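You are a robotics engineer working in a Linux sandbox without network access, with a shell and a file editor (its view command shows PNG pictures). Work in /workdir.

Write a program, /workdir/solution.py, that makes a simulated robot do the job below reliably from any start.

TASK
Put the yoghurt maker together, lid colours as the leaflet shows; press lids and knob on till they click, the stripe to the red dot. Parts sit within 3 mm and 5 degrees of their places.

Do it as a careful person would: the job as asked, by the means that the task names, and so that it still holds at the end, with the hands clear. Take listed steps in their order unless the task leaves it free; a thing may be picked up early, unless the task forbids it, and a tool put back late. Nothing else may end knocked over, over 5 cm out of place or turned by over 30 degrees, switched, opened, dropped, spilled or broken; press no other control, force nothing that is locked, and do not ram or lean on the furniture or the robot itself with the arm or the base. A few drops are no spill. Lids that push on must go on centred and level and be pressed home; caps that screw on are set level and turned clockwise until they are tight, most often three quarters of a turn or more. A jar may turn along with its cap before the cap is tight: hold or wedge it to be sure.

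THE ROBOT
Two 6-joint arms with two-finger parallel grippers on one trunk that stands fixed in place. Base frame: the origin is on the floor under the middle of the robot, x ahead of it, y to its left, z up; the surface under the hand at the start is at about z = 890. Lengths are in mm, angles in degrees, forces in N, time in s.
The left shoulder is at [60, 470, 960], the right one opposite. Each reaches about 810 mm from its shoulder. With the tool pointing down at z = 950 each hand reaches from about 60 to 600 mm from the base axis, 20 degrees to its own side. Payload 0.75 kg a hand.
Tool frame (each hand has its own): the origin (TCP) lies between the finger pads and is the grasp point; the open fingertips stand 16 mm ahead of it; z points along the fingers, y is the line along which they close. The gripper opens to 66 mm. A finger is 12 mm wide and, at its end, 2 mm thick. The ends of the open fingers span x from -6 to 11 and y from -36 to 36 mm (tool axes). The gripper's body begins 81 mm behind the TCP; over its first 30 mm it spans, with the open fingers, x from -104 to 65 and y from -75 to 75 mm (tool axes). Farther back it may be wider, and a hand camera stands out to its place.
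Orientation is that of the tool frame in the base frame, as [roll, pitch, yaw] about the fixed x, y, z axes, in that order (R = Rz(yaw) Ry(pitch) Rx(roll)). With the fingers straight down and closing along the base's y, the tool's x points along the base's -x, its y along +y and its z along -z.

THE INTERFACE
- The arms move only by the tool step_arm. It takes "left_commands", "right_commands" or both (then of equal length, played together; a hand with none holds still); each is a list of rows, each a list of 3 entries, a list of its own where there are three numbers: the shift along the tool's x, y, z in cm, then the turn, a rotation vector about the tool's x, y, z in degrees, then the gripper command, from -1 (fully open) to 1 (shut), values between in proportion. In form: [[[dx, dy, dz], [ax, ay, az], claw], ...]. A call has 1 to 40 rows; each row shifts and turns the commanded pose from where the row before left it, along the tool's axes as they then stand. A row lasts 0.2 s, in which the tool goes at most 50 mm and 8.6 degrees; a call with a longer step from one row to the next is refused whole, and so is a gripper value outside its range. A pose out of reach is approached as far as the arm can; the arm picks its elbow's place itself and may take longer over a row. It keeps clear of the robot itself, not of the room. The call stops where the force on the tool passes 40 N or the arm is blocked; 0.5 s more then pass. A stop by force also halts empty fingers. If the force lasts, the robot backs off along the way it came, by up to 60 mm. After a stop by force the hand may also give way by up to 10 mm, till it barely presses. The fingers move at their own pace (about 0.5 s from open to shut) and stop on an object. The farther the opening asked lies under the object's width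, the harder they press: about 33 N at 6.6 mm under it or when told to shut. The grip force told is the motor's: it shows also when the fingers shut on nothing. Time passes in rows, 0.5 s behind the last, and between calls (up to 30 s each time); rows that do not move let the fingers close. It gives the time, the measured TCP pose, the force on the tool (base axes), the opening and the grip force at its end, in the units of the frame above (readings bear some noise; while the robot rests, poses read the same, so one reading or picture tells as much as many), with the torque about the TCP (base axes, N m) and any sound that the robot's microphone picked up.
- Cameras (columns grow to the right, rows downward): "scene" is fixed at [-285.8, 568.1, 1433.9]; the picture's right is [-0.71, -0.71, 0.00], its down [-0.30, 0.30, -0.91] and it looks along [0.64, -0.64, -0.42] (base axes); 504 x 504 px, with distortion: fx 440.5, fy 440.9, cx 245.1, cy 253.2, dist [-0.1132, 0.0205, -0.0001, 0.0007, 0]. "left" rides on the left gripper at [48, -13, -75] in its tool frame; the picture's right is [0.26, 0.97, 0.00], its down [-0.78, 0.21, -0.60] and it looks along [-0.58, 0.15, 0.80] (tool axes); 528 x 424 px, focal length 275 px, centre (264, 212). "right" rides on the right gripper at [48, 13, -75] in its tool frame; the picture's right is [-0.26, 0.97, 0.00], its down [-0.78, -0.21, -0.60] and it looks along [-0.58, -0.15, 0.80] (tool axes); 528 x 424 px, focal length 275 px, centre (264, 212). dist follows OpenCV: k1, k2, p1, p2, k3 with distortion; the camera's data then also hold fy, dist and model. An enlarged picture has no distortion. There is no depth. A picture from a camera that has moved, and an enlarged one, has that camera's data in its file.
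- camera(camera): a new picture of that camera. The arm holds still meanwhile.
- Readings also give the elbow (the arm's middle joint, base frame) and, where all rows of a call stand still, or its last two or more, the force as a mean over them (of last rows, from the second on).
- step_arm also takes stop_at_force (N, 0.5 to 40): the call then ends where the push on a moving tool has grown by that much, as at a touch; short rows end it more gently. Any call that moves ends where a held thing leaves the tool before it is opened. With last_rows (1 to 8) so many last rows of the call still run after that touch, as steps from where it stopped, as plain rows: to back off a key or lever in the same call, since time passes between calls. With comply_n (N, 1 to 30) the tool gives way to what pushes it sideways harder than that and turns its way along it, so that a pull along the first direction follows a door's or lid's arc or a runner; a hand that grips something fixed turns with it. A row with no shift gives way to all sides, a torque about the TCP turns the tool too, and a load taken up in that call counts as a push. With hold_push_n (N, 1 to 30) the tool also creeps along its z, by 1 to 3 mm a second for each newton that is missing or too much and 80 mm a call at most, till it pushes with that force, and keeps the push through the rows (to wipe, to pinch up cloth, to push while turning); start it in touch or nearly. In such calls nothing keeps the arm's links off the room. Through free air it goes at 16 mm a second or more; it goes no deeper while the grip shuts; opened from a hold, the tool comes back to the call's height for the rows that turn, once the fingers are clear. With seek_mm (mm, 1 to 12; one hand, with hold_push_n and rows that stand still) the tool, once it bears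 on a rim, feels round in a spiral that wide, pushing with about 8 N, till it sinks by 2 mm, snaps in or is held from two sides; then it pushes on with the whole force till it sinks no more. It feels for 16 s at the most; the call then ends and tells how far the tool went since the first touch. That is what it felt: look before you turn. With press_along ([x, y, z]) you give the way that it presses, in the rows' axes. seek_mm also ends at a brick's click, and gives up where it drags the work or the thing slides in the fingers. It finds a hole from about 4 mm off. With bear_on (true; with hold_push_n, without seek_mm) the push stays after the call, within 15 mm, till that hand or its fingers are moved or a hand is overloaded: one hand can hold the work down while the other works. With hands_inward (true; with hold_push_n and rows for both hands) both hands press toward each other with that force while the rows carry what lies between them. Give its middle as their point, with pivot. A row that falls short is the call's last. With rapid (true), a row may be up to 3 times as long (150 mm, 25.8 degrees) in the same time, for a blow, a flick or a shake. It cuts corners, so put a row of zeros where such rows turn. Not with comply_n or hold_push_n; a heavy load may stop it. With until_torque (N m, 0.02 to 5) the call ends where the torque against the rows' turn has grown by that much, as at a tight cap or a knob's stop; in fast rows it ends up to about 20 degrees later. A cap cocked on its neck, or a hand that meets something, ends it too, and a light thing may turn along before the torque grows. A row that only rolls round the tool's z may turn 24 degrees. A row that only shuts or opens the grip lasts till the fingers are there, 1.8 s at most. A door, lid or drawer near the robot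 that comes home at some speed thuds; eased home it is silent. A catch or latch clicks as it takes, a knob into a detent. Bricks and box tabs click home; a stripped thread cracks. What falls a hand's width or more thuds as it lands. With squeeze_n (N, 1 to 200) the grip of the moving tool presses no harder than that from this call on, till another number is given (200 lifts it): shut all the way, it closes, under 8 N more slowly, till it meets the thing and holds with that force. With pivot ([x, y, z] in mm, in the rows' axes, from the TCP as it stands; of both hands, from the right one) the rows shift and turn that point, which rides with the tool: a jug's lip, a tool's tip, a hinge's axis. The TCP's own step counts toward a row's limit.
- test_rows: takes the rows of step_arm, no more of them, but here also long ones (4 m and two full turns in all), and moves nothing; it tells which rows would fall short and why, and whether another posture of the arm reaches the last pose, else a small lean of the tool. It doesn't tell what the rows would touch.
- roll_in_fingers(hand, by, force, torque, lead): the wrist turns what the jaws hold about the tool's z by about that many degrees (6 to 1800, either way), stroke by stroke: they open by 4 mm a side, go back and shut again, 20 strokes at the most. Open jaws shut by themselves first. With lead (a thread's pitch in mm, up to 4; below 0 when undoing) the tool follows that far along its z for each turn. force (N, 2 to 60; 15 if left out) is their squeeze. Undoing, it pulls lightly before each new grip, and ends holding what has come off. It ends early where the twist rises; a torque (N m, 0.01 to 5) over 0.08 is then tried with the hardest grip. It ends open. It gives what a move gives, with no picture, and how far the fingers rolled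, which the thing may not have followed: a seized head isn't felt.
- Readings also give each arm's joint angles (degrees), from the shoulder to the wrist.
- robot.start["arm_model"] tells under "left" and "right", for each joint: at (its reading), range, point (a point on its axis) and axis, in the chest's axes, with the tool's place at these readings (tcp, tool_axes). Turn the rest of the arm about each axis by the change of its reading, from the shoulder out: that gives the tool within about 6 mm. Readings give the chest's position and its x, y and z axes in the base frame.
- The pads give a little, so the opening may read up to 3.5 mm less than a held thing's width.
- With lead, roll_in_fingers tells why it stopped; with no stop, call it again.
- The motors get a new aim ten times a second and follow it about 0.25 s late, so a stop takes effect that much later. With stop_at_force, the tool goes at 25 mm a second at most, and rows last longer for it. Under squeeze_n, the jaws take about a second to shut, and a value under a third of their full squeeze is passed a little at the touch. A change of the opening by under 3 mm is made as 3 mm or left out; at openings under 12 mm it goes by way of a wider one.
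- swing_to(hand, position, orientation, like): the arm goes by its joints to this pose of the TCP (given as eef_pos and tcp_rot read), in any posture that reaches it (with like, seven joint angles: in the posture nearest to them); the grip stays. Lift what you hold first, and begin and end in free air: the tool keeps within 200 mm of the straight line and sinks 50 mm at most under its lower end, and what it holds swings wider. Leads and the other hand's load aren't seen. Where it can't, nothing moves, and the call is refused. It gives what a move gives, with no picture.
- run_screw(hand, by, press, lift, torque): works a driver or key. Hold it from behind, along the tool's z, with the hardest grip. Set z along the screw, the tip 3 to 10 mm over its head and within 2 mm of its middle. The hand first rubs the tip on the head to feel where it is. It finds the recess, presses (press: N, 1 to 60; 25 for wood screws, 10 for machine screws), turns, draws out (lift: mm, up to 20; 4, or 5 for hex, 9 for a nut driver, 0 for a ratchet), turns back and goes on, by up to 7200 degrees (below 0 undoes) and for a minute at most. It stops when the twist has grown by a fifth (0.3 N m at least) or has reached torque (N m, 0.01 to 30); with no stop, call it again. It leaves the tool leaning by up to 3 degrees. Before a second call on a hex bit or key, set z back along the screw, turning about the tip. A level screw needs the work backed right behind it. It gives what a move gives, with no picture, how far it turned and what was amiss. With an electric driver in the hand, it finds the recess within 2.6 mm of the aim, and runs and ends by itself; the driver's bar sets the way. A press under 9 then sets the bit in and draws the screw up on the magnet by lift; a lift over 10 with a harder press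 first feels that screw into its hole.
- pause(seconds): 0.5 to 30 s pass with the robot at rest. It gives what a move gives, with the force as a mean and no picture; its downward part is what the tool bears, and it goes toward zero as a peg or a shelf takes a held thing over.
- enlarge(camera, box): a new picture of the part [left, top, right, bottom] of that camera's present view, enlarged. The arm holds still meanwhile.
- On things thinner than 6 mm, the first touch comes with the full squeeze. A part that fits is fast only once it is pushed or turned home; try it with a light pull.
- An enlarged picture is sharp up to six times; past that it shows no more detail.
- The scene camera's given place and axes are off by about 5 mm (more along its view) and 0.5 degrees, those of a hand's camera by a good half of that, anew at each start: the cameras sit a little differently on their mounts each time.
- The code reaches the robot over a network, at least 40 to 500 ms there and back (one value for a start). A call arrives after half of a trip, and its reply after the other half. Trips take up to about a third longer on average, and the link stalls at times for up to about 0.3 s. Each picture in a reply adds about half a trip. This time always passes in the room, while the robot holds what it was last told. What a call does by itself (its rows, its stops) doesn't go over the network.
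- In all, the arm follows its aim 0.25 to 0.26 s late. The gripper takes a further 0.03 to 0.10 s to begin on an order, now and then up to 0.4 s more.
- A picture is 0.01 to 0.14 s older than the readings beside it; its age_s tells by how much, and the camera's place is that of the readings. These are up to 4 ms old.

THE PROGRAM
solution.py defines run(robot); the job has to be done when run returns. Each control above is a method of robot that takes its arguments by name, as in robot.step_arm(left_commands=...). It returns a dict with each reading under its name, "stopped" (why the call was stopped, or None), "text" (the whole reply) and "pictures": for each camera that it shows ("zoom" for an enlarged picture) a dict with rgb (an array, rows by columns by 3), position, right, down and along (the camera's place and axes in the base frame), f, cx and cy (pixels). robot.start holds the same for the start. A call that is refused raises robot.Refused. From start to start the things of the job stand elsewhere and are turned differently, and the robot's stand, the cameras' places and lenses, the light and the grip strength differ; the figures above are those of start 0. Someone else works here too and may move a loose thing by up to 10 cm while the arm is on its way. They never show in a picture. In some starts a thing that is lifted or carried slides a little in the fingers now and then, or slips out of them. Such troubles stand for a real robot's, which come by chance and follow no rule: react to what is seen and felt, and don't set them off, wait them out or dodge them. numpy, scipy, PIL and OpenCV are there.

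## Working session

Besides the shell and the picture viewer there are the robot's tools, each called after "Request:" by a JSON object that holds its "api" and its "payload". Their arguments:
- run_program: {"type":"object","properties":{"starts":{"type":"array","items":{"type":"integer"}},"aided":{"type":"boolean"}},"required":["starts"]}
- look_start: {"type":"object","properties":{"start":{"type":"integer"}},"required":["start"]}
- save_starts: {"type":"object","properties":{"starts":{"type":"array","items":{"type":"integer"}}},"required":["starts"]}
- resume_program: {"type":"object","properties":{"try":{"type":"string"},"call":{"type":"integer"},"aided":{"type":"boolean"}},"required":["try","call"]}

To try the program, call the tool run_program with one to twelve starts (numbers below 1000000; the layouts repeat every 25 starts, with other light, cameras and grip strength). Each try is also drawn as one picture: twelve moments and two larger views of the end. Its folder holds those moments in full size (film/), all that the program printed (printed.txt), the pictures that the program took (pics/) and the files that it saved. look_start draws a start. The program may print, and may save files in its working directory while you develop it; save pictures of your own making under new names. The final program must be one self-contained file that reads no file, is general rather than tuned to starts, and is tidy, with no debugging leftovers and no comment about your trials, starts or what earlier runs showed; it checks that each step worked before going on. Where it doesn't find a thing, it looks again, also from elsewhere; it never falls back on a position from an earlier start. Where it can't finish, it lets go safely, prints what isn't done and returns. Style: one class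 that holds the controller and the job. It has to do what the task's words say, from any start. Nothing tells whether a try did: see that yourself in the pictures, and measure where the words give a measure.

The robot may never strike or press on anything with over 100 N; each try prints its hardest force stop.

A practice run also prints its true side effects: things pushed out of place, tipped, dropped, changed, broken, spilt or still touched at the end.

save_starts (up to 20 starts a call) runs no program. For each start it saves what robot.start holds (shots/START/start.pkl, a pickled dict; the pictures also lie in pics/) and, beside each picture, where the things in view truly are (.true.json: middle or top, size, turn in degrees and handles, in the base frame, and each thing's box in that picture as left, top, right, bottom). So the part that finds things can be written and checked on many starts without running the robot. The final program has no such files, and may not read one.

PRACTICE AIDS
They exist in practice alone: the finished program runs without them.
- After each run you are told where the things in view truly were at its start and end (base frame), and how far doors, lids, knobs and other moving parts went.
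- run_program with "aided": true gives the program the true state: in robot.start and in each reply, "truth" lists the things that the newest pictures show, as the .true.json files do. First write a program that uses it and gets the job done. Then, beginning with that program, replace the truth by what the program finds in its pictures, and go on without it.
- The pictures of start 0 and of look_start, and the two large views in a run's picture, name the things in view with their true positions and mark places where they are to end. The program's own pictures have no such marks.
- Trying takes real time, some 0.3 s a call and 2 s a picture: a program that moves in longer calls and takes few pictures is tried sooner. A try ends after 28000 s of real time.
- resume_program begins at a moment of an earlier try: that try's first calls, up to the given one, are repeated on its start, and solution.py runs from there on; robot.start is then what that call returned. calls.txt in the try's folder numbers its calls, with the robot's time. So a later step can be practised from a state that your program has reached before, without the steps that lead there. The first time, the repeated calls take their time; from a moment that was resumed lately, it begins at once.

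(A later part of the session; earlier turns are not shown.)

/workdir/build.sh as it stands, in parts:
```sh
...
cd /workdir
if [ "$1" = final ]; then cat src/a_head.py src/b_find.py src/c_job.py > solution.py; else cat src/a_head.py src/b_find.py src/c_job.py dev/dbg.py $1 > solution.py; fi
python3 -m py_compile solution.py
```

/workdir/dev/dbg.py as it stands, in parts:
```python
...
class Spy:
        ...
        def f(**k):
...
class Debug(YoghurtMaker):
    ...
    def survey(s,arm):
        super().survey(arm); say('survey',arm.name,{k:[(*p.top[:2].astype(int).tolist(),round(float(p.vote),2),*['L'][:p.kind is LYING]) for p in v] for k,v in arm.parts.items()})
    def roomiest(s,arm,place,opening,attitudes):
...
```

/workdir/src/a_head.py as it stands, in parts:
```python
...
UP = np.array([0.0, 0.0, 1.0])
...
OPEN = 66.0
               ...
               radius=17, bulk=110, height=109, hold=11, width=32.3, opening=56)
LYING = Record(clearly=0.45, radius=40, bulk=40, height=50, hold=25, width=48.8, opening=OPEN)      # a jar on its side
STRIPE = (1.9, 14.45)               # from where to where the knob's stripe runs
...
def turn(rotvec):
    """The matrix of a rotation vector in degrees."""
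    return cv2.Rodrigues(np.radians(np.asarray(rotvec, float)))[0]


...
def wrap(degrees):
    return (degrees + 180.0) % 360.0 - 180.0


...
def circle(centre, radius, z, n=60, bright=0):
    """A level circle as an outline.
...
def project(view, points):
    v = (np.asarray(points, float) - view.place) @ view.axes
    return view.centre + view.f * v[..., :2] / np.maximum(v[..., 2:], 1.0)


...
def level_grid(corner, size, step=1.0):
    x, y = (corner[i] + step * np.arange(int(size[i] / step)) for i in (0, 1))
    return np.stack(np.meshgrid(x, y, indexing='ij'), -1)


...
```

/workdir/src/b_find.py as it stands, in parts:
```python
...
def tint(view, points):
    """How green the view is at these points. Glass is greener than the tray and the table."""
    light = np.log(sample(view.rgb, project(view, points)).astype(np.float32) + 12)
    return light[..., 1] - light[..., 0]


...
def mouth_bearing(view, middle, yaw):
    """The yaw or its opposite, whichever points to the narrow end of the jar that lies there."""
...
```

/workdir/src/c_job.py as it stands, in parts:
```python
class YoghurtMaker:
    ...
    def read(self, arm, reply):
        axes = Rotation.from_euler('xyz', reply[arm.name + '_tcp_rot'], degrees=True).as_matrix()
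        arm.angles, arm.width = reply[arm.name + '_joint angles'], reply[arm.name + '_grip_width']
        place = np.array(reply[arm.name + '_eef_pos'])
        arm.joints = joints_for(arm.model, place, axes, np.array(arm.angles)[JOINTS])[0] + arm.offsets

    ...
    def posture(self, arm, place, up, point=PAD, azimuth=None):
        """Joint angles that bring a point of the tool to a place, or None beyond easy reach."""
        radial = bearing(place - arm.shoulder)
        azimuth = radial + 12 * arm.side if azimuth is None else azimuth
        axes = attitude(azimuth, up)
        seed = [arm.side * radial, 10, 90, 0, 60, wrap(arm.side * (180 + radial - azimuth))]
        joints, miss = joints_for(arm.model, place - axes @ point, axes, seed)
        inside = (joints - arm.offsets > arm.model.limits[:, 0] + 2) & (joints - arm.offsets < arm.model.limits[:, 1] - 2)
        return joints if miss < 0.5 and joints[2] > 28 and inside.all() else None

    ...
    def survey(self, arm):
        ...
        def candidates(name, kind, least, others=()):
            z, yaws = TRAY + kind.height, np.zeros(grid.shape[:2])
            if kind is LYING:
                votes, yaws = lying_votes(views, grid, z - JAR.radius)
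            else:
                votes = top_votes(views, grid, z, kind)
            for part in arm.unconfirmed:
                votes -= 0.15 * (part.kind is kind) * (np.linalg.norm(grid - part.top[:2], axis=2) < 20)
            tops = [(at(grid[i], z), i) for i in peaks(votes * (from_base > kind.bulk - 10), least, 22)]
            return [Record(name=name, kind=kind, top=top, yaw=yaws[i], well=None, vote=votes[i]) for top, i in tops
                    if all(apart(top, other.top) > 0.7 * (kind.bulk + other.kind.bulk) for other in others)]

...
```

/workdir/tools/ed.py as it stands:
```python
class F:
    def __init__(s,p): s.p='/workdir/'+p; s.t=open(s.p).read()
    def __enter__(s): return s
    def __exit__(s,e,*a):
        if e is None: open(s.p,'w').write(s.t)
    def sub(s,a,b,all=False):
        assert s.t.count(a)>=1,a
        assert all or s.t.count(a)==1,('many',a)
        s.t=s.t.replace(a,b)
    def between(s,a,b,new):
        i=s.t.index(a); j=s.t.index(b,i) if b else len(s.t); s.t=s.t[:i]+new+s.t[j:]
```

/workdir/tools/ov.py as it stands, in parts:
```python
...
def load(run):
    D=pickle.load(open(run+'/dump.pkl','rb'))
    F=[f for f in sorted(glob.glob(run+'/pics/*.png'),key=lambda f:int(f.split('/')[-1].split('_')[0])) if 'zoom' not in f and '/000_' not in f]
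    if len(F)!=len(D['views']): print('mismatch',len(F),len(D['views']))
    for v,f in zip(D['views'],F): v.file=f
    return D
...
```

View /workdir/view/a.png

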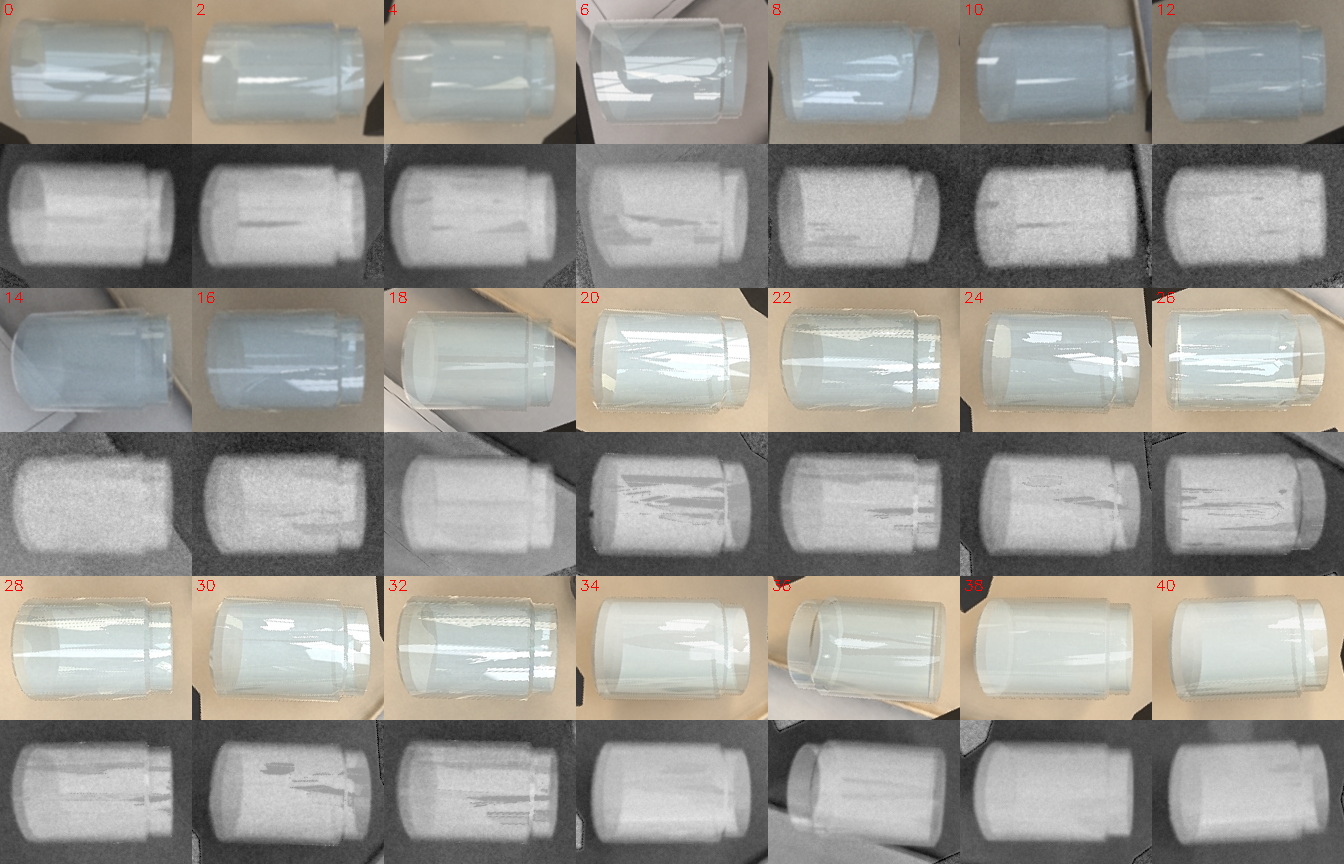

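```bash
cd /workdir && cat > /tmp/ly2.py <<'EOF'
import sys,pickle; sys.path.insert(0,'/workdir/tools')
from t15 import *
S=pickle.load(open('/tmp/lying.pkl','rb'))
def scores(view, middle, yaw, neck=22.8, sh=20.5, blur=1.0, c=0.004, kb=1.0, R=25.2, end=34):
    shade = tint(view, np.stack(np.meshgrid(0,0),-1)) if 0 else None
    light=np.log(view.rgb.astype(np.float32)+12)
    slope=np.array(np.gradient(cv2.GaussianBlur(light[...,1]-light[...,0],(0,0),blur*1.5)))
    slope=slope/(np.linalg.norm(slope,axis=0)+c)
    out={}
    for flip in (0,180):
        best=-9
        for angle in yaw+flip+np.arange(-4,5,2):
            axes=turn([0,0,angle])@turn([0,90,0])
            mask=np.zeros(view.rgb.shape[:2],np.uint8)
            for radius,ends in ((R,(-34,sh)),(neck,(sh,end))):
                pts=np.vstack([circle((0,0),radius,z)[:,:3] for z in ends])@axes.T+middle
                cv2.fillConvexPoly(mask,cv2.convexHull((project(view,pts)*16).astype(np.int32)),255,cv2.LINE_AA,4)
            x,y,w,h=cv2.boundingRect(mask)
            k=np.array(np.gradient(cv2.GaussianBlur(mask.astype(np.float32),(0,0),kb)))[:,y-4:y+h+4,x-4:x+w+4]
            k/=np.linalg.norm(k,axis=0).sum()
            m=sum(cv2.matchTemplate(s[max(y-16,0):y+h+16,max(x-16,0):x+w+16].astype(np.float32),kk.astype(np.float32),cv2.TM_CCORR) for s,kk in zip(slope,k))
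            best=max(best,m.max())
        out[flip]=best
    return out[0],out[180]
def test(**k):
    r=np.array([scores(s['view'],s['top']-25*UP,s['yaw']+180*(i in(36,37)),**k) for i,s in enumerate(S)])
    d=r[:,0]-r[:,1]; print(k,'score %.2f'%r[:,0].mean(),'margin mean %.3f'%d.mean(),'worst',[(int(i),round(float(d[i]),3)) for i in np.argsort(d)[:6]])
if __name__=='__main__':
    test()
    for k in (dict(neck=22),dict(neck=23.3),dict(sh=22),dict(sh=19),dict(blur=0.7),dict(blur=1.5),dict(c=0.002),dict(c=0.01),dict(R=24.6),dict(end=33)): test(**k)
EOF
python3 /tmp/ly2.py
```

```text
{} score 0.58 margin mean 0.024 worst [(14, -0.04), (19, -0.036), (15, -0.032), (18, -0.031), (7, -0.008), (38, -0.004)]
{'neck': 22} score 0.60 margin mean 0.044 worst [(14, -0.042), (18, -0.033), (15, -0.03), (19, -0.03), (7, -0.001), (16, 0.019)]
{'neck': 23.3} score 0.57 margin mean 0.012 worst [(14, -0.034), (19, -0.03), (15, -0.03), (18, -0.022), (16, -0.015), (7, -0.014)]
{'sh': 22} score 0.58 margin mean 0.026 worst [(14, -0.034), (15, -0.033), (19, -0.031), (18, -0.029), (38, -0.006), (7, -0.002)]
{'sh': 19} score 0.58 margin mean 0.021 worst [(14, -0.046), (15, -0.038), (19, -0.034), (18, -0.029), (7, -0.009), (38, -0.007)]
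{'blur': 0.7} score 0.56 margin mean 0.019 worst [(14, -0.039), (15, -0.036), (19, -0.033), (18, -0.03), (38, -0.021), (16, -0.014)]
{'blur': 1.5} score 0.59 margin mean 0.027 worst [(14, -0.036), (19, -0.031), (18, -0.028), (15, -0.021), (7, -0.015), (6, 0.01)]
{'c': 0.002} score 0.70 margin mean 0.034 worst [(14, -0.054), (19, -0.053), (18, -0.044), (15, -0.042), (7, -0.011), (16, 0.01)]
{'c': 0.01} score 0.40 margin mean 0.011 worst [(14, -0.025), (38, -0.02), (15, -0.018), (19, -0.016), (18, -0.015), (28, -0.014)]
{'R': 24.6} score 0.64 margin mean 0.028 worst [(14, -0.051), (15, -0.031), (18, -0.03), (19, -0.027), (38, 0.011), (16, 0.011)]
{'end': 33} score 0.61 margin mean 0.034 worst [(14, -0.038), (6, -0.038), (7, -0.037), (18, -0.028), (19, -0.017), (15, -0.009)]
```

```bash
cd /workdir && cat > /tmp/ly3.py <<'EOF'
import sys,pickle; sys.path.insert(0,'/workdir/tools')
from t15 import *
S=pickle.load(open('/tmp/lying.pkl','rb'))
def old(view, middle, yaw, **k):
    grid = level_grid((-45, -30), (90, 60), 0.25)
    shade = cv2.GaussianBlur(tint(view, middle + grid @ turn([0, 0, yaw])[:, :2].T), (0, 0), 2)
    along, across = grid[:, 0, 0], np.abs(grid[0, :, 1])
    inside, outside = (np.median(shade[np.abs(along) < 25][:, band]) for band in (across < 18, across > 27))
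    widths = 0.25 * ((shade > (inside + outside) / 2) | (across < 18)).sum(1)
    narrower = np.median(widths[np.abs(along) < 20]) - widths
    body, whole = (along[narrower < limit].mean() for limit in (2, 8))
    return whole-body
def local(view, middle, yaw, lim=(2,8), share=0.5, bl=2):
    grid = level_grid((-45, -30), (90, 60), 0.25)
    shade = cv2.GaussianBlur(tint(view, middle + grid @ turn([0, 0, yaw])[:, :2].T), (0, 0), bl)
    along, across = grid[:, 0, 0], grid[0, :, 1]
    inside = np.median(shade[np.abs(along) < 25][:, np.abs(across) < 18])
    widths=0
    for side in (-1,1):
        outside=np.median(shade[:, side*across>27],axis=1,keepdims=True)
        widths=widths+0.25*(shade[:, side*across>18]>outside+share*np.maximum(inside-outside,0.03)).sum(1)
    narrower = np.median(widths[np.abs(along) < 20]) - widths
    body, whole = (along[narrower < limit].mean() for limit in lim)
    return whole-body
def grad(view, middle, yaw, lim=(2,8), bl=2.5,p=2):
    grid = level_grid((-45, -30), (90, 60), 0.25)
    shade = cv2.GaussianBlur(tint(view, middle + grid @ turn([0, 0, yaw])[:, :2].T), (0, 0), sigmaX=bl,sigmaY=2*bl)
    along, across = grid[:, 0, 0], grid[0, :, 1]
    sl=np.gradient(shade,axis=1); widths=0
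    for side in (-1,1):
        b=side*across>15; w=np.maximum(-side*sl[:,b],0)
        widths=widths+np.abs(across[b])[w.argmax(1)]*(w.max(1)>0.3*np.median(w.max(1)))
    narrower = np.median(widths[np.abs(along) < 20]) - widths
    body, whole = (along[np.abs(narrower) < limit].mean() for limit in lim)
    return whole-body
def test(fn,**k):
    d=np.array([[fn(s['view'],s['top']-25*UP+[*dd,0],s['yaw']+180*(i in(36,37))+dy,**k) for dd,dy in (((0,0),0),((1,-1),3),((-1,1),-3))] for i,s in enumerate(S)]).min(1)
    print(fn.__name__,k,'margin mean %.2f'%d.mean(),'worst',[(int(i),round(float(d[i]),1)) for i in np.argsort(d)[:7]])
test(old); test(local); test(local,share=0.35); test(local,share=0.25); test(local,share=0.35,lim=(2.5,8)); test(local,share=0.35,lim=(2,10));test(local,share=0.35,lim=(1.5,7)); test(grad); test(grad,lim=(2,7));test(grad,lim=(2.5,9),bl=3.5)
EOF
python3 /tmp/ly3.py
```

```text
old {} margin mean 3.30 worst [(37, -5.2), (36, -4.1), (18, -3.2), (19, -2.6), (38, 1.7), (14, 1.9), (15, 2.6)]
local {} margin mean 3.93 worst [(18, -1.1), (19, -0.9), (14, 0.1), (8, 2.0), (15, 2.1), (9, 3.0), (0, 3.2)]
local {'share': 0.35} margin mean 4.35 worst [(14, 0.7), (15, 2.2), (36, 2.5), (18, 2.5), (37, 2.6), (19, 3.1), (6, 3.4)]
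local {'share': 0.25} margin mean 4.30 worst [(14, 1.2), (15, 2.0), (37, 2.4), (36, 2.4), (7, 2.8), (19, 3.0), (6, 3.4)]
local {'share': 0.35, 'lim': (2.5, 8)} margin mean 4.30 worst [(18, -0.2), (15, 1.2), (14, 1.6), (37, 2.7), (36, 2.8), (19, 3.1), (6, 3.2)]
local {'share': 0.35, 'lim': (2, 10)} margin mean 4.30 worst [(14, 0.6), (19, 1.6), (15, 2.1), (18, 2.3), (6, 3.4), (7, 3.5), (28, 3.9)]
local {'share': 0.35, 'lim': (1.5, 7)} margin mean 4.17 worst [(14, -1.4), (15, 0.8), (36, 2.4), (37, 2.4), (19, 3.2), (18, 3.4), (6, 3.4)]
grad {} margin mean 3.29 worst [(37, -7.6), (36, -5.1), (7, -1.6), (6, -0.4), (14, 0.3), (29, 0.3), (33, 0.5)]
grad {'lim': (2, 7)} margin mean 2.57 worst [(37, -7.6), (36, -5.6), (7, -3.2), (23, -2.1), (32, -2.1), (6, -1.5), (33, -1.1)]
grad {'lim': (2.5, 9), 'bl': 3.5} margin mean 4.01 worst [(37, -6.8), (36, -4.5), (7, -0.7), (6, -0.6), (33, 1.1), (32, 1.3), (14, 2.6)]
```

```bash
cd /workdir && cat > /tmp/e3.py <<'EOF'
import sys; sys.path.insert(0,'/workdir/tools')
from ed import *
with F('src/b_find.py') as f:
    f.between("    along, across = grid[:, 0, 0], np.abs(grid[0, :, 1])\n","    narrower = np.median",'''    along, across, widths = grid[:, 0, 0], grid[0, :, 1], 0.0
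    inside = np.median(shade[np.abs(along) < 25][:, np.abs(across) < 18])
    for outward in (across, -across):
        beside = np.median(shade[:, outward > 27], axis=1, keepdims=True)
        widths = widths + 0.25 * (shade[:, outward > 18] > beside + 0.3 * np.maximum(inside - beside, 0.03)).sum(1)
''')
EOF
python3 /tmp/e3.py; cat > /tmp/ly4.py <<'EOF'
import sys,pickle; sys.path.insert(0,'/workdir/tools')
from t15 import *
S=pickle.load(open('/tmp/lying.pkl','rb'))
print(sum(abs(wrap(mouth_bearing(s['view'],s['top']-25*UP,s['yaw']+f)-s['yaw']-180*(i in(36,37))))<1 for i,s in enumerate(S) for f in (0,180)),2*len(S))
EOF
python3 /tmp/ly4.py; for r in runs/02[0-8]* runs/032*; do [ -f $r/log.txt ] && awk -v r=$r '/^\[[0-9]+ [0-9]+\] ==/{step=$4" "$5" "$6} /TEXT.*(left|thud|slip|gone|lost)/ && !/left arm/ {print r, step, "|", substr($0,1,140)}' $r/log.txt; done | cut -c1-200 | head -30
```

```text
84 84
runs/020_start1 jar 1  | [138 231]   TEXT step_arm ['stopped in row 8 (right hand): the held thing left the tool; the commanded pose is now the measured one']
runs/020_start1 jar 2  | [248 416]   TEXT step_arm ['stopped in row 7 (right hand): the held thing left the tool; the commanded pose is now the measured one']
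runs/020_start3 the green lid | [366 650]   TEXT step_arm ['stopped in row 3 (right hand): the held thing left the tool; the commanded pose is now the measured one']
runs/026_start0 jar 5  | [208 385]   TEXT step_arm ['heard: thud', 'stopped in row 7 (right hand): the held thing left the tool; the commanded pose is now the measur
runs/027_start12 jar 5  | [197 398]   TEXT step_arm ['stopped in row 7 (right hand): the held thing left the tool; the commanded pose is now the measured one']
runs/027_start9 jar 3  | [183 310]   TEXT step_arm ['stopped in row 8 (right hand): the held thing left the tool; the commanded pose is now the measured one']
```

```bash
cd /workdir && cat > /tmp/e4.py <<'EOF'
import sys; sys.path.insert(0,'/workdir/tools')
from ed import *
with F('src/c_job.py') as f:
    f.sub(', well=None, vote=votes[i])',', well=None)')
    f.sub('''        inside = (joints - arm.offsets > arm.model.limits[:, 0] + 2) & (joints - arm.offsets < arm.model.limits[:, 1] - 2)
''','''        readings, (lowest, highest) = joints - arm.offsets, arm.model.limits.T
        inside = (readings > lowest + 2) & (readings < highest - 2)
''')
with F('dev/dbg.py') as f:
    f.sub('round(float(p.vote),2),','')
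with F('src/a_head.py') as f:
    f.sub("LYING = Record(clearly=0.45, radius=40, bulk=40, height=50, hold=25, width=48.8, opening=OPEN)      # a jar on its side",
          "LYING = Record(clearly=0.45,        # a jar on its side\n               radius=40, bulk=40, height=50, hold=25, width=48.8, opening=OPEN)")
EOF
python3 /tmp/e4.py; cat > tools/lint.py <<'EOF'
import ast,re,collections
t=open('/workdir/solution.py').read(); tree=ast.parse(t)
print('long',[i+1 for i,l in enumerate(t.split('\n')) if len(l)>120],'lines',t.count('\n'))
words=collections.Counter(re.findall(r'\w+',t))
for n in ast.walk(tree):
    if isinstance(n,ast.FunctionDef):
        if words[n.name]<2 and n.name not in('run','__init__'): print('unused fn',n.name)
        loads={x.id for x in ast.walk(n) if isinstance(x,ast.Name) and isinstance(x.ctx,ast.Load)}
        for x in ast.walk(n):
            if isinstance(x,ast.Name) and isinstance(x.ctx,ast.Store) and x.id not in loads and x.id!='_': print('unused var',n.name,x.id)
        for a in n.args.args:
            if a.arg not in loads and a.arg!='self': print('unused arg',n.name,a.arg)
    if isinstance(n,ast.keyword) and n.arg and not re.search(r'\.%s\b|def .*\b%s\b'%(n.arg,n.arg),t): print('kw',n.arg,end='; ')
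for n in tree.body:
    if isinstance(n,ast.Assign):
        for x in ast.walk(n.targets[0]):
            if isinstance(x,ast.Name) and words[x.id]<2: print('unused const',x.id)
EOF
./build.sh final && python3 tools/lint.py
```

```text
long [] lines 1485
kw endpoint; kw key; kw key; kw indexing; kw borderType; kw axis; kw keepdims; kw axis; kw connectivity; kw key; kw axis; kw keepdims; kw ksize; kw full_matrices; kw hand; kw position; kw like; kw orientation; kw loss; kw f_scale; kw axis; kw axis; kw key; kw key; kw key; kw key; kw key; kw axis; kw axis; kw axis; kw axis; kw axis; kw rcond; kw borderType; kw axis; kw keepdims; kw axis; kw axis; kw axis; kw axis; kw box; 
```

Request:
{"api": "run_program", "payload": {"starts": [117,118,119,120,121,122,123,124,125,126]}}

```text
start 117: the program ran to its end; ended at 1284 s after 692 calls; force stops 0; side effects: none; picture: runs/034_start117/film.png
truly, at the start (base frame, mm): yoghurt maker base middle [530.0, -112.0, 913.0], turned -95.0 degrees; yoghurt jar middle [625.0, -315.0, 928.0], turned -90.0 degrees; yoghurt jar middle [625.0, -400.0, 928.0], turned -90.0 degrees; yoghurt jar middle [622.0, -504.0, 928.0], turned -144.0 degrees; yoghurt jar middle [553.0, -294.0, 928.0], turned -180.0 degrees; yoghurt jar middle [545.0, -400.0, 928.0], turned -90.0 degrees; yoghurt jar middle [545.0, -485.0, 928.0], turned -90.0 degrees; yoghurt jar middle [461.0, -334.0, 928.0], turned -32.0 degrees; yoghurt maker cover middle [555.0, 180.0, 948.0], turned -90.0 degrees; red jar lid middle [385.0, 270.0, 900.0], turned -90.0 degrees; orange jar lid middle [385.0, -315.0, 900.0], turned -90.0 degrees; yellow jar lid middle [385.0, 90.0, 900.0], turned -90.0 degrees; green jar lid middle [367.0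, -460.0, 900.0], turned -6.0 degrees; blue jar lid middle [465.0, -485.0, 900.0], turned -90.0 degrees; purple jar lid middle [385.0, 180.0, 900.0], turned -90.0 degrees; black jar lid middle [381.0, -381.0, 900.0], turned -92.0 degrees
truly, at the end (base frame, mm): yoghurt maker base middle [428.0, -92.0, 913.0], turned -89.0 degrees; yoghurt jar middle [460.0, -163.0, 960.0], turned -69.0 degrees; yoghurt jar middle [397.0, -130.0, 960.0], turned 26.0 degrees; yoghurt jar middle [395.0, -56.0, 960.0], turned -88.0 degrees; yoghurt jar middle [521.0, -126.0, 960.0], turned -162.0 degrees; yoghurt jar middle [519.0, -54.0, 960.0], turned -127.0 degrees; yoghurt jar middle [456.0, -19.0, 960.0], turned -39.0 degrees; yoghurt jar middle [458.0, -92.0, 960.0], turned -4.0 degrees; yoghurt maker cover middle [459.0, -92.0, 981.0], turned -115.0 degrees; red jar lid middle [397.0, -130.0, 991.0], turned -122.0 degrees; orange jar lid middle [460.0, -163.0, 991.0], turned -85.0 degrees; yellow jar lid middle [521.0, -126.0, 991.0], turned -130.0 degrees; green jar lid middle [519.0, -54.0, 991.0], turned 4.0 degrees; blue jar lid middle [456.0, -19.0, 991.0], turned -74.0 degrees; purple jar lid middle [395.0, -56.0, 991.0], turned -119.0 degrees; black jar lid middle [458.0, -92.0, 991.0], turned -81.0 degrees
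jar 1: the part had moved
jar 5: the right arm stopped: stopped in row 9 (right hand): the held thing left the tool; the commanded pose is now the measured one
The yoghurt maker is put together.

start 118: the program ran to its end; ended at 1220 s after 648 calls; force stops 0; side effects: none; picture: runs/034_start118/film.png
truly, at the start (base frame, mm): yoghurt maker base middle [507.0, -3.0, 913.0], turned -90.0 degrees; yoghurt jar middle [625.0, -215.0, 928.0], turned -90.0 degrees; yoghurt jar middle [625.0, -300.0, 928.0], turned -90.0 degrees; yoghurt jar middle [801.0, -386.0, 924.0], turned 106.0 degrees; yoghurt jar middle [551.0, -197.0, 928.0], turned 158.0 degrees; yoghurt jar middle [545.0, -300.0, 928.0], turned -90.0 degrees; yoghurt jar middle [538.0, -411.0, 928.0], turned 101.0 degrees; yoghurt jar middle [465.0, -215.0, 928.0], turned -90.0 degrees; yoghurt maker cover middle [553.0, 272.0, 948.0], turned -91.0 degrees; red jar lid middle [384.0, 364.0, 900.0], turned -91.0 degrees; orange jar lid middle [373.0, -233.0, 900.0], turned 89.0 degrees; yellow jar lid middle [382.0, 184.0, 900.0], turned -91.0 degrees; green jar lid middle [385.0, -385.0, 900.0], turned -90.0 degrees; blue jar lid middle [465.0, -385.0, 900.0], turned -90.0 degrees; purple jar lid middle [383.0, 274.0, 900.0], turned -91.0 degrees; black jar lid middle [385.0, -300.0, 900.0], turned -90.0 degrees
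truly, at the end (base frame, mm): yoghurt maker base middle [429.0, -30.0, 913.0], turned -84.0 degrees; yoghurt jar middle [466.0, -99.0, 960.0], turned -71.0 degrees; yoghurt jar middle [393.0, 2.0, 960.0], turned -52.0 degrees; yoghurt jar middle [401.0, -69.0, 960.0], turned 150.0 degrees; yoghurt jar middle [524.0, -57.0, 960.0], turned 172.0 degrees; yoghurt jar middle [452.0, 45.0, 960.0], turned -56.0 degrees; yoghurt jar middle [517.0, 14.0, 960.0], turned 141.0 degrees; yoghurt jar middle [459.0, -28.0, 960.0], turned -75.0 degrees; yoghurt maker cover middle [459.0, -28.0, 981.0], turned -120.0 degrees; red jar lid middle [401.0, -69.0, 991.0], turned -116.0 degrees; orange jar lid middle [466.0, -99.0, 991.0], turned 100.0 degrees; yellow jar lid middle [524.0, -57.0, 992.0], turned -126.0 degrees; green jar lid middle [517.0, 14.0, 991.0], turned -75.0 degrees; blue jar lid middle [452.0, 45.0, 991.0], turned -68.0 degrees; purple jar lid middle [393.0, 2.0, 991.0], turned -113.0 degrees; black jar lid middle [459.0, -28.0, 991.0], turned -74.0 degrees
jar 4: the jar did not sit in its well
The yoghurt maker is put together.

start 119: the program ran to its end; ended at 1057 s after 525 calls; force stops 0; side effects: none; picture: runs/034_start119/film.png
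truly, at the start (base frame, mm): yoghurt maker base middle [492.0, -22.0, 913.0], turned -90.0 degrees; yoghurt jar middle [645.0, -226.0, 928.0], turned 35.0 degrees; yoghurt jar middle [644.0, -305.0, 928.0], turned -84.0 degrees; yoghurt jar middle [797.0, -404.0, 924.0], turned -120.0 degrees; yoghurt jar middle [545.0, -215.0, 928.0], turned -90.0 degrees; yoghurt jar middle [526.0, -300.0, 928.0], turned -170.0 degrees; yoghurt jar middle [545.0, -385.0, 928.0], turned -90.0 degrees; yoghurt jar middle [465.0, -215.0, 928.0], turned -90.0 degrees; yoghurt maker cover middle [549.0, 283.0, 948.0], turned -85.0 degrees; red jar lid middle [375.0, 369.0, 900.0], turned 41.0 degrees; orange jar lid middle [385.0, -215.0, 900.0], turned -90.0 degrees; yellow jar lid middle [386.0, 180.0, 900.0], turned -85.0 degrees; green jar lid middle [385.0, -385.0, 900.0], turned -90.0 degrees; blue jar lid middle [465.0, -385.0, 900.0], turned -90.0 degrees; purple jar lid middle [372.0, 287.0, 900.0], turned -170.0 degrees; black jar lid middle [370.0, -291.0, 900.0], turned 104.0 degrees
truly, at the end (base frame, mm): yoghurt maker base middle [399.0, -9.0, 913.0], turned -83.0 degrees; yoghurt jar middle [438.0, -77.0, 960.0], turned 58.0 degrees; yoghurt jar middle [362.0, 22.0, 960.0], turned -41.0 degrees; yoghurt jar middle [371.0, -48.0, 960.0], turned -72.0 degrees; yoghurt jar middle [495.0, -34.0, 960.0], turned -72.0 degrees; yoghurt jar middle [421.0, 67.0, 960.0], turned -133.0 degrees; yoghurt jar middle [486.0, 38.0, 960.0], turned -50.0 degrees; yoghurt jar middle [429.0, -6.0, 960.0], turned -72.0 degrees; yoghurt maker cover middle [429.0, -7.0, 981.0], turned -116.0 degrees; red jar lid middle [371.0, -48.0, 991.0], turned 14.0 degrees; orange jar lid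 middle [438.0, -77.0, 991.0], turned -78.0 degrees; yellow jar lid middle [495.0, -34.0, 991.0], turned -102.0 degrees; green jar lid middle [486.0, 38.0, 991.0], turned -73.0 degrees; blue jar lid middle [421.0, 67.0, 991.0], turned -69.0 degrees; purple jar lid middle [362.0, 22.0, 991.0], turned 167.0 degrees; black jar lid middle [429.0, -6.0, 991.0], turned 123.0 degrees
drawing the base near: the part is not where it was seen
jar 4: the base had moved
The yoghurt maker is put together.

start 120: the program ran to its end; ended at 1231 s after 576 calls; force stops 0; side effects: none; picture: runs/034_start120/film.png
truly, at the start (base frame, mm): yoghurt maker base middle [471.0, 1.0, 913.0], turned -91.0 degrees; yoghurt jar middle [625.0, -215.0, 928.0], turned -90.0 degrees; yoghurt jar middle [627.0, -327.0, 928.0], turned 133.0 degrees; yoghurt jar middle [727.0, -445.0, 924.0], turned -4.0 degrees; yoghurt jar middle [545.0, -215.0, 928.0], turned -90.0 degrees; yoghurt jar middle [545.0, -300.0, 928.0], turned -90.0 degrees; yoghurt jar middle [545.0, -385.0, 928.0], turned -90.0 degrees; yoghurt jar middle [465.0, -215.0, 928.0], turned -90.0 degrees; yoghurt maker cover middle [555.0, 280.0, 948.0], turned -90.0 degrees; red jar lid middle [385.0, 370.0, 900.0], turned -90.0 degrees; orange jar lid middle [385.0, -215.0, 900.0], turned -90.0 degrees; yellow jar lid middle [385.0, 190.0, 900.0], turned -90.0 degrees; green jar lid middle [401.0, -391.0, 900.0], turned 0.0 degrees; blue jar lid middle [465.0, -385.0, 900.0], turned -90.0 degrees; purple jar lid middle [385.0, 280.0, 900.0], turned -90.0 degrees; black jar lid middle [385.0, -300.0, 900.0], turned -90.0 degrees
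truly, at the end (base frame, mm): yoghurt maker base middle [414.0, -23.0, 913.0], turned -86.0 degrees; yoghurt jar middle [449.0, -92.0, 960.0], turned -70.0 degrees; yoghurt jar middle [380.0, 10.0, 960.0], turned 176.0 degrees; yoghurt jar middle [384.0, -61.0, 960.0], turned 46.0 degrees; yoghurt jar middle [508.0, -53.0, 960.0], turned -74.0 degrees; yoghurt jar middle [439.0, 51.0, 960.0], turned -56.0 degrees; yoghurt jar middle [504.0, 20.0, 960.0], turned -52.0 degrees; yoghurt jar middle [444.0, -21.0, 960.0], turned -73.0 degrees; yoghurt maker cover middle [444.0, -22.0, 981.0], turned -121.0 degrees; red jar lid middle [384.0, -61.0, 991.0], turned -116.0 degrees; orange jar lid middle [449.0, -92.0, 991.0], turned -77.0 degrees; yellow jar lid middle [508.0, -53.0, 991.0], turned -125.0 degrees; green jar lid middle [504.0, 20.0, 991.0], turned 15.0 degrees; blue jar lid middle [439.0, 51.0, 991.0], turned -66.0 degrees; purple jar lid middle [380.0, 10.0, 991.0], turned -113.0 degrees; black jar lid middle [444.0, -21.0, 991.0], turned -121.0 degrees
the black lid: the part is not where it was seen
The yoghurt maker is put together.

start 121: the program ran to its end; ended at 1129 s after 609 calls; force stops 0; side effects: none; picture: runs/034_start121/film.png
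truly, at the start (base frame, mm): yoghurt maker base middle [514.0, -5.0, 913.0], turned -85.0 degrees; yoghurt jar middle [625.0, -215.0, 928.0], turned -90.0 degrees; yoghurt jar middle [625.0, -300.0, 928.0], turned -90.0 degrees; yoghurt jar middle [645.0, -401.0, 928.0], turned -42.0 degrees; yoghurt jar middle [560.0, -198.0, 928.0], turned 92.0 degrees; yoghurt jar middle [545.0, -300.0, 928.0], turned -90.0 degrees; yoghurt jar middle [547.0, -401.0, 928.0], turned 36.0 degrees; yoghurt jar middle [483.0, -194.0, 928.0], turned -43.0 degrees; yoghurt maker cover middle [544.0, 270.0, 948.0], turned 177.0 degrees; red jar lid middle [385.0, 370.0, 900.0], turned -90.0 degrees; orange jar lid middle [385.0, -215.0, 900.0], turned -90.0 degrees; yellow jar lid middle [385.0, 190.0, 900.0], turned -90.0 degrees; green jar lid middle [385.0, -385.0, 900.0], turned -90.0 degrees; blue jar lid middle [465.0, -385.0, 900.0], turned -90.0 degrees; purple jar lid middle [385.0, 280.0, 900.0], turned -90.0 degrees; black jar lid middle [385.0, -300.0, 900.0], turned -90.0 degrees
truly, at the end (base frame, mm): yoghurt maker base middle [417.0, -30.0, 913.0], turned -83.0 degrees; yoghurt jar middle [389.0, -70.0, 960.0], turned -63.0 degrees; yoghurt jar middle [455.0, -99.0, 960.0], turned -64.0 degrees; yoghurt jar middle [381.0, 2.0, 960.0], turned 7.0 degrees; yoghurt jar middle [513.0, -56.0, 960.0], turned 106.0 degrees; yoghurt jar middle [438.0, 44.0, 960.0], turned -55.0 degrees; yoghurt jar middle [447.0, -27.0, 960.0], turned 77.0 degrees; yoghurt jar middle [505.0, 16.0, 960.0], turned -29.0 degrees; yoghurt maker cover middle [447.0, -28.0, 981.0], turned 148.0 degrees; red jar lid middle [389.0, -70.0, 991.0], turned -115.0 degrees; orange jar lid middle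 [455.0, -99.0, 991.0], turned -80.0 degrees; yellow jar lid middle [513.0, -56.0, 991.0], turned -129.0 degrees; green jar lid middle [505.0, 16.0, 991.0], turned -75.0 degrees; blue jar lid middle [438.0, 44.0, 991.0], turned -71.0 degrees; purple jar lid middle [381.0, 2.0, 991.0], turned -113.0 degrees; black jar lid middle [447.0, -27.0, 991.0], turned -74.0 degrees
The yoghurt maker is put together.

start 122: the program ran to its end; ended at 1196 s after 610 calls; force stops 0; side effects: none; picture: runs/034_start122/film.png
truly, at the start (base frame, mm): yoghurt maker base middle [509.0, -70.0, 913.0], turned -90.0 degrees; yoghurt jar middle [625.0, -265.0, 928.0], turned -90.0 degrees; yoghurt jar middle [625.0, -350.0, 928.0], turned -90.0 degrees; yoghurt jar middle [731.0, -436.0, 924.0], turned 60.0 degrees; yoghurt jar middle [545.0, -265.0, 928.0], turned -90.0 degrees; yoghurt jar middle [559.0, -333.0, 928.0], turned -81.0 degrees; yoghurt jar middle [536.0, -446.0, 928.0], turned -11.0 degrees; yoghurt jar middle [465.0, -265.0, 928.0], turned -90.0 degrees; yoghurt maker cover middle [538.0, 225.0, 948.0], turned -91.0 degrees; red jar lid middle [378.0, 329.0, 900.0], turned 56.0 degrees; orange jar lid middle [385.0, -265.0, 900.0], turned -90.0 degrees; green jar lid middle [369.0, -418.0, 900.0], turned -96.0 degrees; blue jar lid middle [443.0, -461.0, 900.0], turned -80.0 degrees; purple jar lid middle [353.0, 248.0, 900.0], turned -106.0 degrees; black jar lid middle [385.0, -350.0, 900.0], turned -90.0 degrees; timer knob middle [473.0, -332.0, 906.0], turned -144.0 degrees
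truly, at the end (base frame, mm): yoghurt maker base middle [453.0, -60.0, 913.0], turned -88.0 degrees; yoghurt jar middle [419.0, -26.0, 960.0], turned -59.0 degrees; yoghurt jar middle [423.0, -97.0, 960.0], turned 153.0 degrees; yoghurt jar middle [486.0, -131.0, 960.0], turned 95.0 degrees; yoghurt jar middle [547.0, -94.0, 960.0], turned -75.0 degrees; yoghurt jar middle [482.0, 13.0, 960.0], turned -48.0 degrees; yoghurt jar middle [545.0, -21.0, 960.0], turned 26.0 degrees; yoghurt jar middle [484.0, -59.0, 960.0], turned -75.0 degrees; yoghurt maker cover middle [485.0, -59.0, 981.0], turned -115.0 degrees; red jar lid middle [423.0, -97.0, 991.0], turned 32.0 degrees; orange jar lid middle [486.0, -131.0, 991.0], turned -85.0 degrees; yellow jar lid middle [547.0, -94.0, 991.0], turned -127.0 degrees; green jar lid middle [545.0, -21.0, 991.0], turned -87.0 degrees; blue jar lid middle [482.0, 13.0, 991.0], turned -65.0 degrees; purple jar lid middle [419.0, -26.0, 991.0], turned -122.0 degrees; black jar lid middle [484.0, -59.0, 991.0], turned -88.0 degrees
jar 3: the right arm stopped: stopped in row 8 (right hand): the held thing left the tool; the commanded pose is now the measured one
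The yoghurt maker is put together.

start 123: the program ran to its end; ended at 1035 s after 550 calls; force stops 0; side effects: none; picture: runs/034_start123/film.png
truly, at the start (base frame, mm): yoghurt maker base middle [508.0, -11.0, 913.0], turned -94.0 degrees; yoghurt jar middle [625.0, -215.0, 928.0], turned -90.0 degrees; yoghurt jar middle [625.0, -300.0, 928.0], turned -90.0 degrees; yoghurt jar middle [645.0, -405.0, 928.0], turned 72.0 degrees; yoghurt jar middle [545.0, -215.0, 928.0], turned -90.0 degrees; yoghurt jar middle [545.0, -300.0, 928.0], turned -90.0 degrees; yoghurt jar middle [545.0, -385.0, 928.0], turned -90.0 degrees; yoghurt jar middle [465.0, -215.0, 928.0], turned -90.0 degrees; yoghurt maker cover middle [540.0, 276.0, 948.0], turned -88.0 degrees; red jar lid middle [378.0, 369.0, 900.0], turned 31.0 degrees; orange jar lid middle [385.0, -215.0, 900.0], turned -90.0 degrees; yellow jar lid middle [373.0, 180.0, 900.0], turned -88.0 degrees; green jar lid middle [385.0, -385.0, 900.0], turned -90.0 degrees; blue jar lid middle [465.0, -385.0, 900.0], turned -90.0 degrees; purple jar lid middle [370.0, 270.0, 900.0], turned -88.0 degrees; black jar lid middle [385.0, -300.0, 900.0], turned -90.0 degrees
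truly, at the end (base frame, mm): yoghurt maker base middle [415.0, -37.0, 913.0], turned -92.0 degrees; yoghurt jar middle [381.0, -71.0, 960.0], turned -58.0 degrees; yoghurt jar middle [442.0, -109.0, 960.0], turned -63.0 degrees; yoghurt jar middle [383.0, 1.0, 960.0], turned 122.0 degrees; yoghurt jar middle [506.0, -75.0, 960.0], turned -75.0 degrees; yoghurt jar middle [447.0, 35.0, 960.0], turned -56.0 degrees; yoghurt jar middle [508.0, -3.0, 960.0], turned -53.0 degrees; yoghurt jar middle [444.0, -37.0, 960.0], turned -73.0 degrees; yoghurt maker cover middle [445.0, -37.0, 981.0], turned -119.0 degrees; red jar lid middle [381.0, -71.0, 991.0], turned 9.0 degrees; orange jar lid middle [442.0, -109.0, 991.0], turned -79.0 degrees; yellow jar lid middle [506.0, -75.0, 991.0], turned -125.0 degrees; green jar lid middle [508.0, -3.0, 991.0], turned -76.0 degrees; blue jar lid middle [447.0, 35.0, 992.0], turned -69.0 degrees; purple jar lid middle [383.0, 1.0, 991.0], turned -110.0 degrees; black jar lid middle [444.0, -37.0, 991.0], turned -74.0 degrees
drawing the base near: the part is not where it was seen
the yellow lid: the place is beyond the reach of the left arm
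The yoghurt maker is put together.

start 124: the program ran to its end; ended at 1131 s after 566 calls; force stops 0; side effects: none; picture: runs/034_start124/film.png
truly, at the start (base frame, mm): yoghurt maker base middle [538.0, -18.0, 913.0], turned -90.0 degrees; yoghurt jar middle [617.0, -216.0, 928.0], turned -90.0 degrees; yoghurt jar middle [617.0, -282.0, 928.0], turned 0.0 degrees; yoghurt jar middle [609.0, -401.0, 928.0], turned 62.0 degrees; yoghurt jar middle [537.0, -216.0, 928.0], turned -90.0 degrees; yoghurt jar middle [537.0, -301.0, 928.0], turned -90.0 degrees; yoghurt jar middle [537.0, -386.0, 928.0], turned -90.0 degrees; yoghurt jar middle [459.0, -198.0, 928.0], turned 29.0 degrees; yoghurt maker cover middle [545.0, 258.0, 948.0], turned -91.0 degrees; red jar lid middle [377.0, 352.0, 900.0], turned -91.0 degrees; orange jar lid middle [377.0, -216.0, 900.0], turned -90.0 degrees; yellow jar lid middle [373.0, 172.0, 900.0], turned -91.0 degrees; green jar lid middle [377.0, -386.0, 900.0], turned -90.0 degrees; blue jar lid middle [457.0, -386.0, 900.0], turned -90.0 degrees; purple jar lid middle [374.0, 276.0, 900.0], turned -171.0 degrees; black jar lid middle [377.0, -301.0, 900.0], turned -90.0 degrees
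truly, at the end (base frame, mm): yoghurt maker base middle [437.0, -44.0, 913.0], turned -86.0 degrees; yoghurt jar middle [407.0, -82.0, 960.0], turned -66.0 degrees; yoghurt jar middle [472.0, -113.0, 960.0], turned 21.0 degrees; yoghurt jar middle [402.0, -9.0, 960.0], turned 109.0 degrees; yoghurt jar middle [532.0, -73.0, 960.0], turned -77.0 degrees; yoghurt jar middle [461.0, 30.0, 960.0], turned -58.0 degrees; yoghurt jar middle [526.0, -1.0, 960.0], turned -55.0 degrees; yoghurt jar middle [467.0, -42.0, 960.0], turned 44.0 degrees; yoghurt maker cover middle [468.0, -43.0, 981.0], turned -118.0 degrees; red jar lid middle [407.0, -82.0, 991.0], turned -116.0 degrees; orange jar lid middle [472.0, -113.0, 991.0], turned -81.0 degrees; yellow jar lid middle [532.0, -73.0, 991.0], turned -123.0 degrees; green jar lid middle [526.0, -1.0, 992.0], turned -78.0 degrees; blue jar lid middle [461.0, 30.0, 991.0], turned -71.0 degrees; purple jar lid middle [402.0, -9.0, 991.0], turned 168.0 degrees; black jar lid middle [467.0, -42.0, 991.0], turned -75.0 degrees
The yoghurt maker is put together.

start 125: the program ran to its end; ended at 1002 s after 562 calls; force stops 0; side effects: none; picture: runs/034_start125/film.png
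truly, at the start (base frame, mm): yoghurt maker base middle [533.0, -65.0, 913.0], turned -89.0 degrees; yoghurt jar middle [625.0, -265.0, 928.0], turned -90.0 degrees; yoghurt jar middle [625.0, -350.0, 928.0], turned -90.0 degrees; yoghurt jar middle [637.0, -437.0, 928.0], turned -36.0 degrees; yoghurt jar middle [545.0, -265.0, 928.0], turned -90.0 degrees; yoghurt jar middle [545.0, -350.0, 928.0], turned -90.0 degrees; yoghurt jar middle [544.0, -460.0, 928.0], turned -179.0 degrees; yoghurt jar middle [465.0, -265.0, 928.0], turned -90.0 degrees; yoghurt maker cover middle [552.0, 242.0, 948.0], turned -85.0 degrees; red jar lid middle [374.0, 316.0, 900.0], turned -85.0 degrees; orange jar lid middle [385.0, -265.0, 900.0], turned -90.0 degrees; yellow jar lid middle [391.0, 136.0, 900.0], turned -85.0 degrees; green jar lid middle [366.0, -426.0, 900.0], turned 35.0 degrees; blue jar lid middle [468.0, -461.0, 900.0], turned 67.0 degrees; purple jar lid middle [392.0, 218.0, 900.0], turned -113.0 degrees; black jar lid middle [385.0, -350.0, 900.0], turned -90.0 degrees
truly, at the end (base frame, mm): yoghurt maker base middle [450.0, -59.0, 913.0], turned -88.0 degrees; yoghurt jar middle [419.0, -96.0, 960.0], turned -64.0 degrees; yoghurt jar middle [416.0, -24.0, 960.0], turned -51.0 degrees; yoghurt jar middle [483.0, -129.0, 960.0], turned 0.0 degrees; yoghurt jar middle [544.0, -91.0, 960.0], turned -74.0 degrees; yoghurt jar middle [476.0, 15.0, 960.0], turned -54.0 degrees; yoghurt jar middle [540.0, -19.0, 960.0], turned -137.0 degrees; yoghurt jar middle [481.0, -58.0, 960.0], turned -74.0 degrees; yoghurt maker cover middle [480.0, -58.0, 981.0], turned -112.0 degrees; red jar lid middle [419.0, -96.0, 991.0], turned -108.0 degrees; orange jar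 lid middle [483.0, -129.0, 991.0], turned -84.0 degrees; yellow jar lid middle [544.0, -91.0, 991.0], turned -110.0 degrees; green jar lid middle [540.0, -19.0, 991.0], turned 45.0 degrees; blue jar lid middle [476.0, 15.0, 991.0], turned 82.0 degrees; purple jar lid middle [416.0, -24.0, 991.0], turned -134.0 degrees; black jar lid middle [481.0, -58.0, 991.0], turned -78.0 degrees
the knob: the part is not where it was seen
The yoghurt maker is put together.

start 126: the program ran to its end; ended at 1100 s after 611 calls; force stops 0; side effects: none; picture: runs/034_start126/film.png
truly, at the start (base frame, mm): yoghurt maker base middle [468.0, -20.0, 913.0], turned -88.0 degrees; yoghurt jar middle [625.0, -215.0, 928.0], turned -90.0 degrees; yoghurt jar middle [625.0, -300.0, 928.0], turned -90.0 degrees; yoghurt jar middle [625.0, -385.0, 928.0], turned -90.0 degrees; yoghurt jar middle [545.0, -215.0, 928.0], turned -90.0 degrees; yoghurt jar middle [545.0, -300.0, 928.0], turned -90.0 degrees; yoghurt jar middle [550.0, -403.0, 928.0], turned -80.0 degrees; yoghurt jar middle [465.0, -215.0, 928.0], turned -90.0 degrees; yoghurt maker cover middle [551.0, 273.0, 948.0], turned -89.0 degrees; red jar lid middle [379.0, 360.0, 900.0], turned -89.0 degrees; orange jar lid middle [385.0, -215.0, 900.0], turned -90.0 degrees; yellow jar lid middle [382.0, 180.0, 900.0], turned -89.0 degrees; green jar lid middle [385.0, -385.0, 900.0], turned -90.0 degrees; blue jar lid middle [465.0, -385.0, 900.0], turned -90.0 degrees; purple jar lid middle [359.0, 290.0, 900.0], turned 91.0 degrees; black jar lid middle [385.0, -300.0, 900.0], turned -90.0 degrees
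truly, at the end (base frame, mm): yoghurt maker base middle [424.0, -43.0, 913.0], turned -86.0 degrees; yoghurt jar middle [395.0, -81.0, 960.0], turned -65.0 degrees; yoghurt jar middle [459.0, -112.0, 960.0], turned -66.0 degrees; yoghurt jar middle [389.0, -10.0, 960.0], turned -45.0 degrees; yoghurt jar middle [519.0, -72.0, 960.0], turned -77.0 degrees; yoghurt jar middle [449.0, 32.0, 960.0], turned -57.0 degrees; yoghurt jar middle [513.0, 0.0, 960.0], turned -41.0 degrees; yoghurt jar middle [454.0, -41.0, 960.0], turned -75.0 degrees; yoghurt maker cover middle [454.0, -42.0, 981.0], turned -120.0 degrees; red jar lid middle [395.0, -81.0, 991.0], turned -113.0 degrees; orange jar lid middle [459.0, -112.0, 991.0], turned -83.0 degrees; yellow jar lid middle [519.0, -72.0, 991.0], turned -126.0 degrees; green jar lid middle [513.0, 0.0, 991.0], turned -77.0 degrees; blue jar lid middle [449.0, 32.0, 991.0], turned -70.0 degrees; purple jar lid middle [389.0, -10.0, 991.0], turned 68.0 degrees; black jar lid middle [454.0, -41.0, 991.0], turned -76.0 degrees
The yoghurt maker is put together.
```

```bash
cd /workdir && cp solution.py /workdir/dev/final_034.py && cp -r src src_034 && cat > tools/endv.py <<'EOF'
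import sys,glob,cv2,numpy as np
runs=sorted(glob.glob('/workdir/runs/%s_start*'%sys.argv[1])); ims=[]
key=lambda f:int(f.split('/')[-1].split('_')[0])
for r in runs:
    f=sorted(glob.glob(r+'/pics/*_right.png'),key=key)[-1]; im=cv2.imread(f)[30:270,150:410].copy()
    cv2.putText(im,r.split('start')[1],(3,16),0,0.55,(0,0,255),2); ims.append(im)
while len(ims)%5: ims.append(ims[0]*0)
rows=[np.hstack(ims[i:i+5]) for i in range(0,len(ims),5)]
if 'leaf' in sys.argv:
    r=runs[0]; z=cv2.imread(sorted(glob.glob(r+'/pics/*zoom*.png'),key=key)[-1]); l=cv2.imread(sorted(glob.glob(r+'/pics/*_left.png'),key=key)[-1])
    rows.append(np.hstack([cv2.resize(z,(650,520)),cv2.resize(l,(650,520))]))
cv2.imwrite('/workdir/view/a.png',np.vstack(rows))
EOF
python3 tools/endv.py 034 leaf; ls runs/034_start117; tail -3 runs/034_start117/printed.txt
```

```text
calls.txt
film
film.png
pics
printed.txt
solution.py
jar 1: the part had moved
jar 5: the right arm stopped: stopped in row 9 (right hand): the held thing left the tool; the commanded pose is now the measured one
The yoghurt maker is put together.
```

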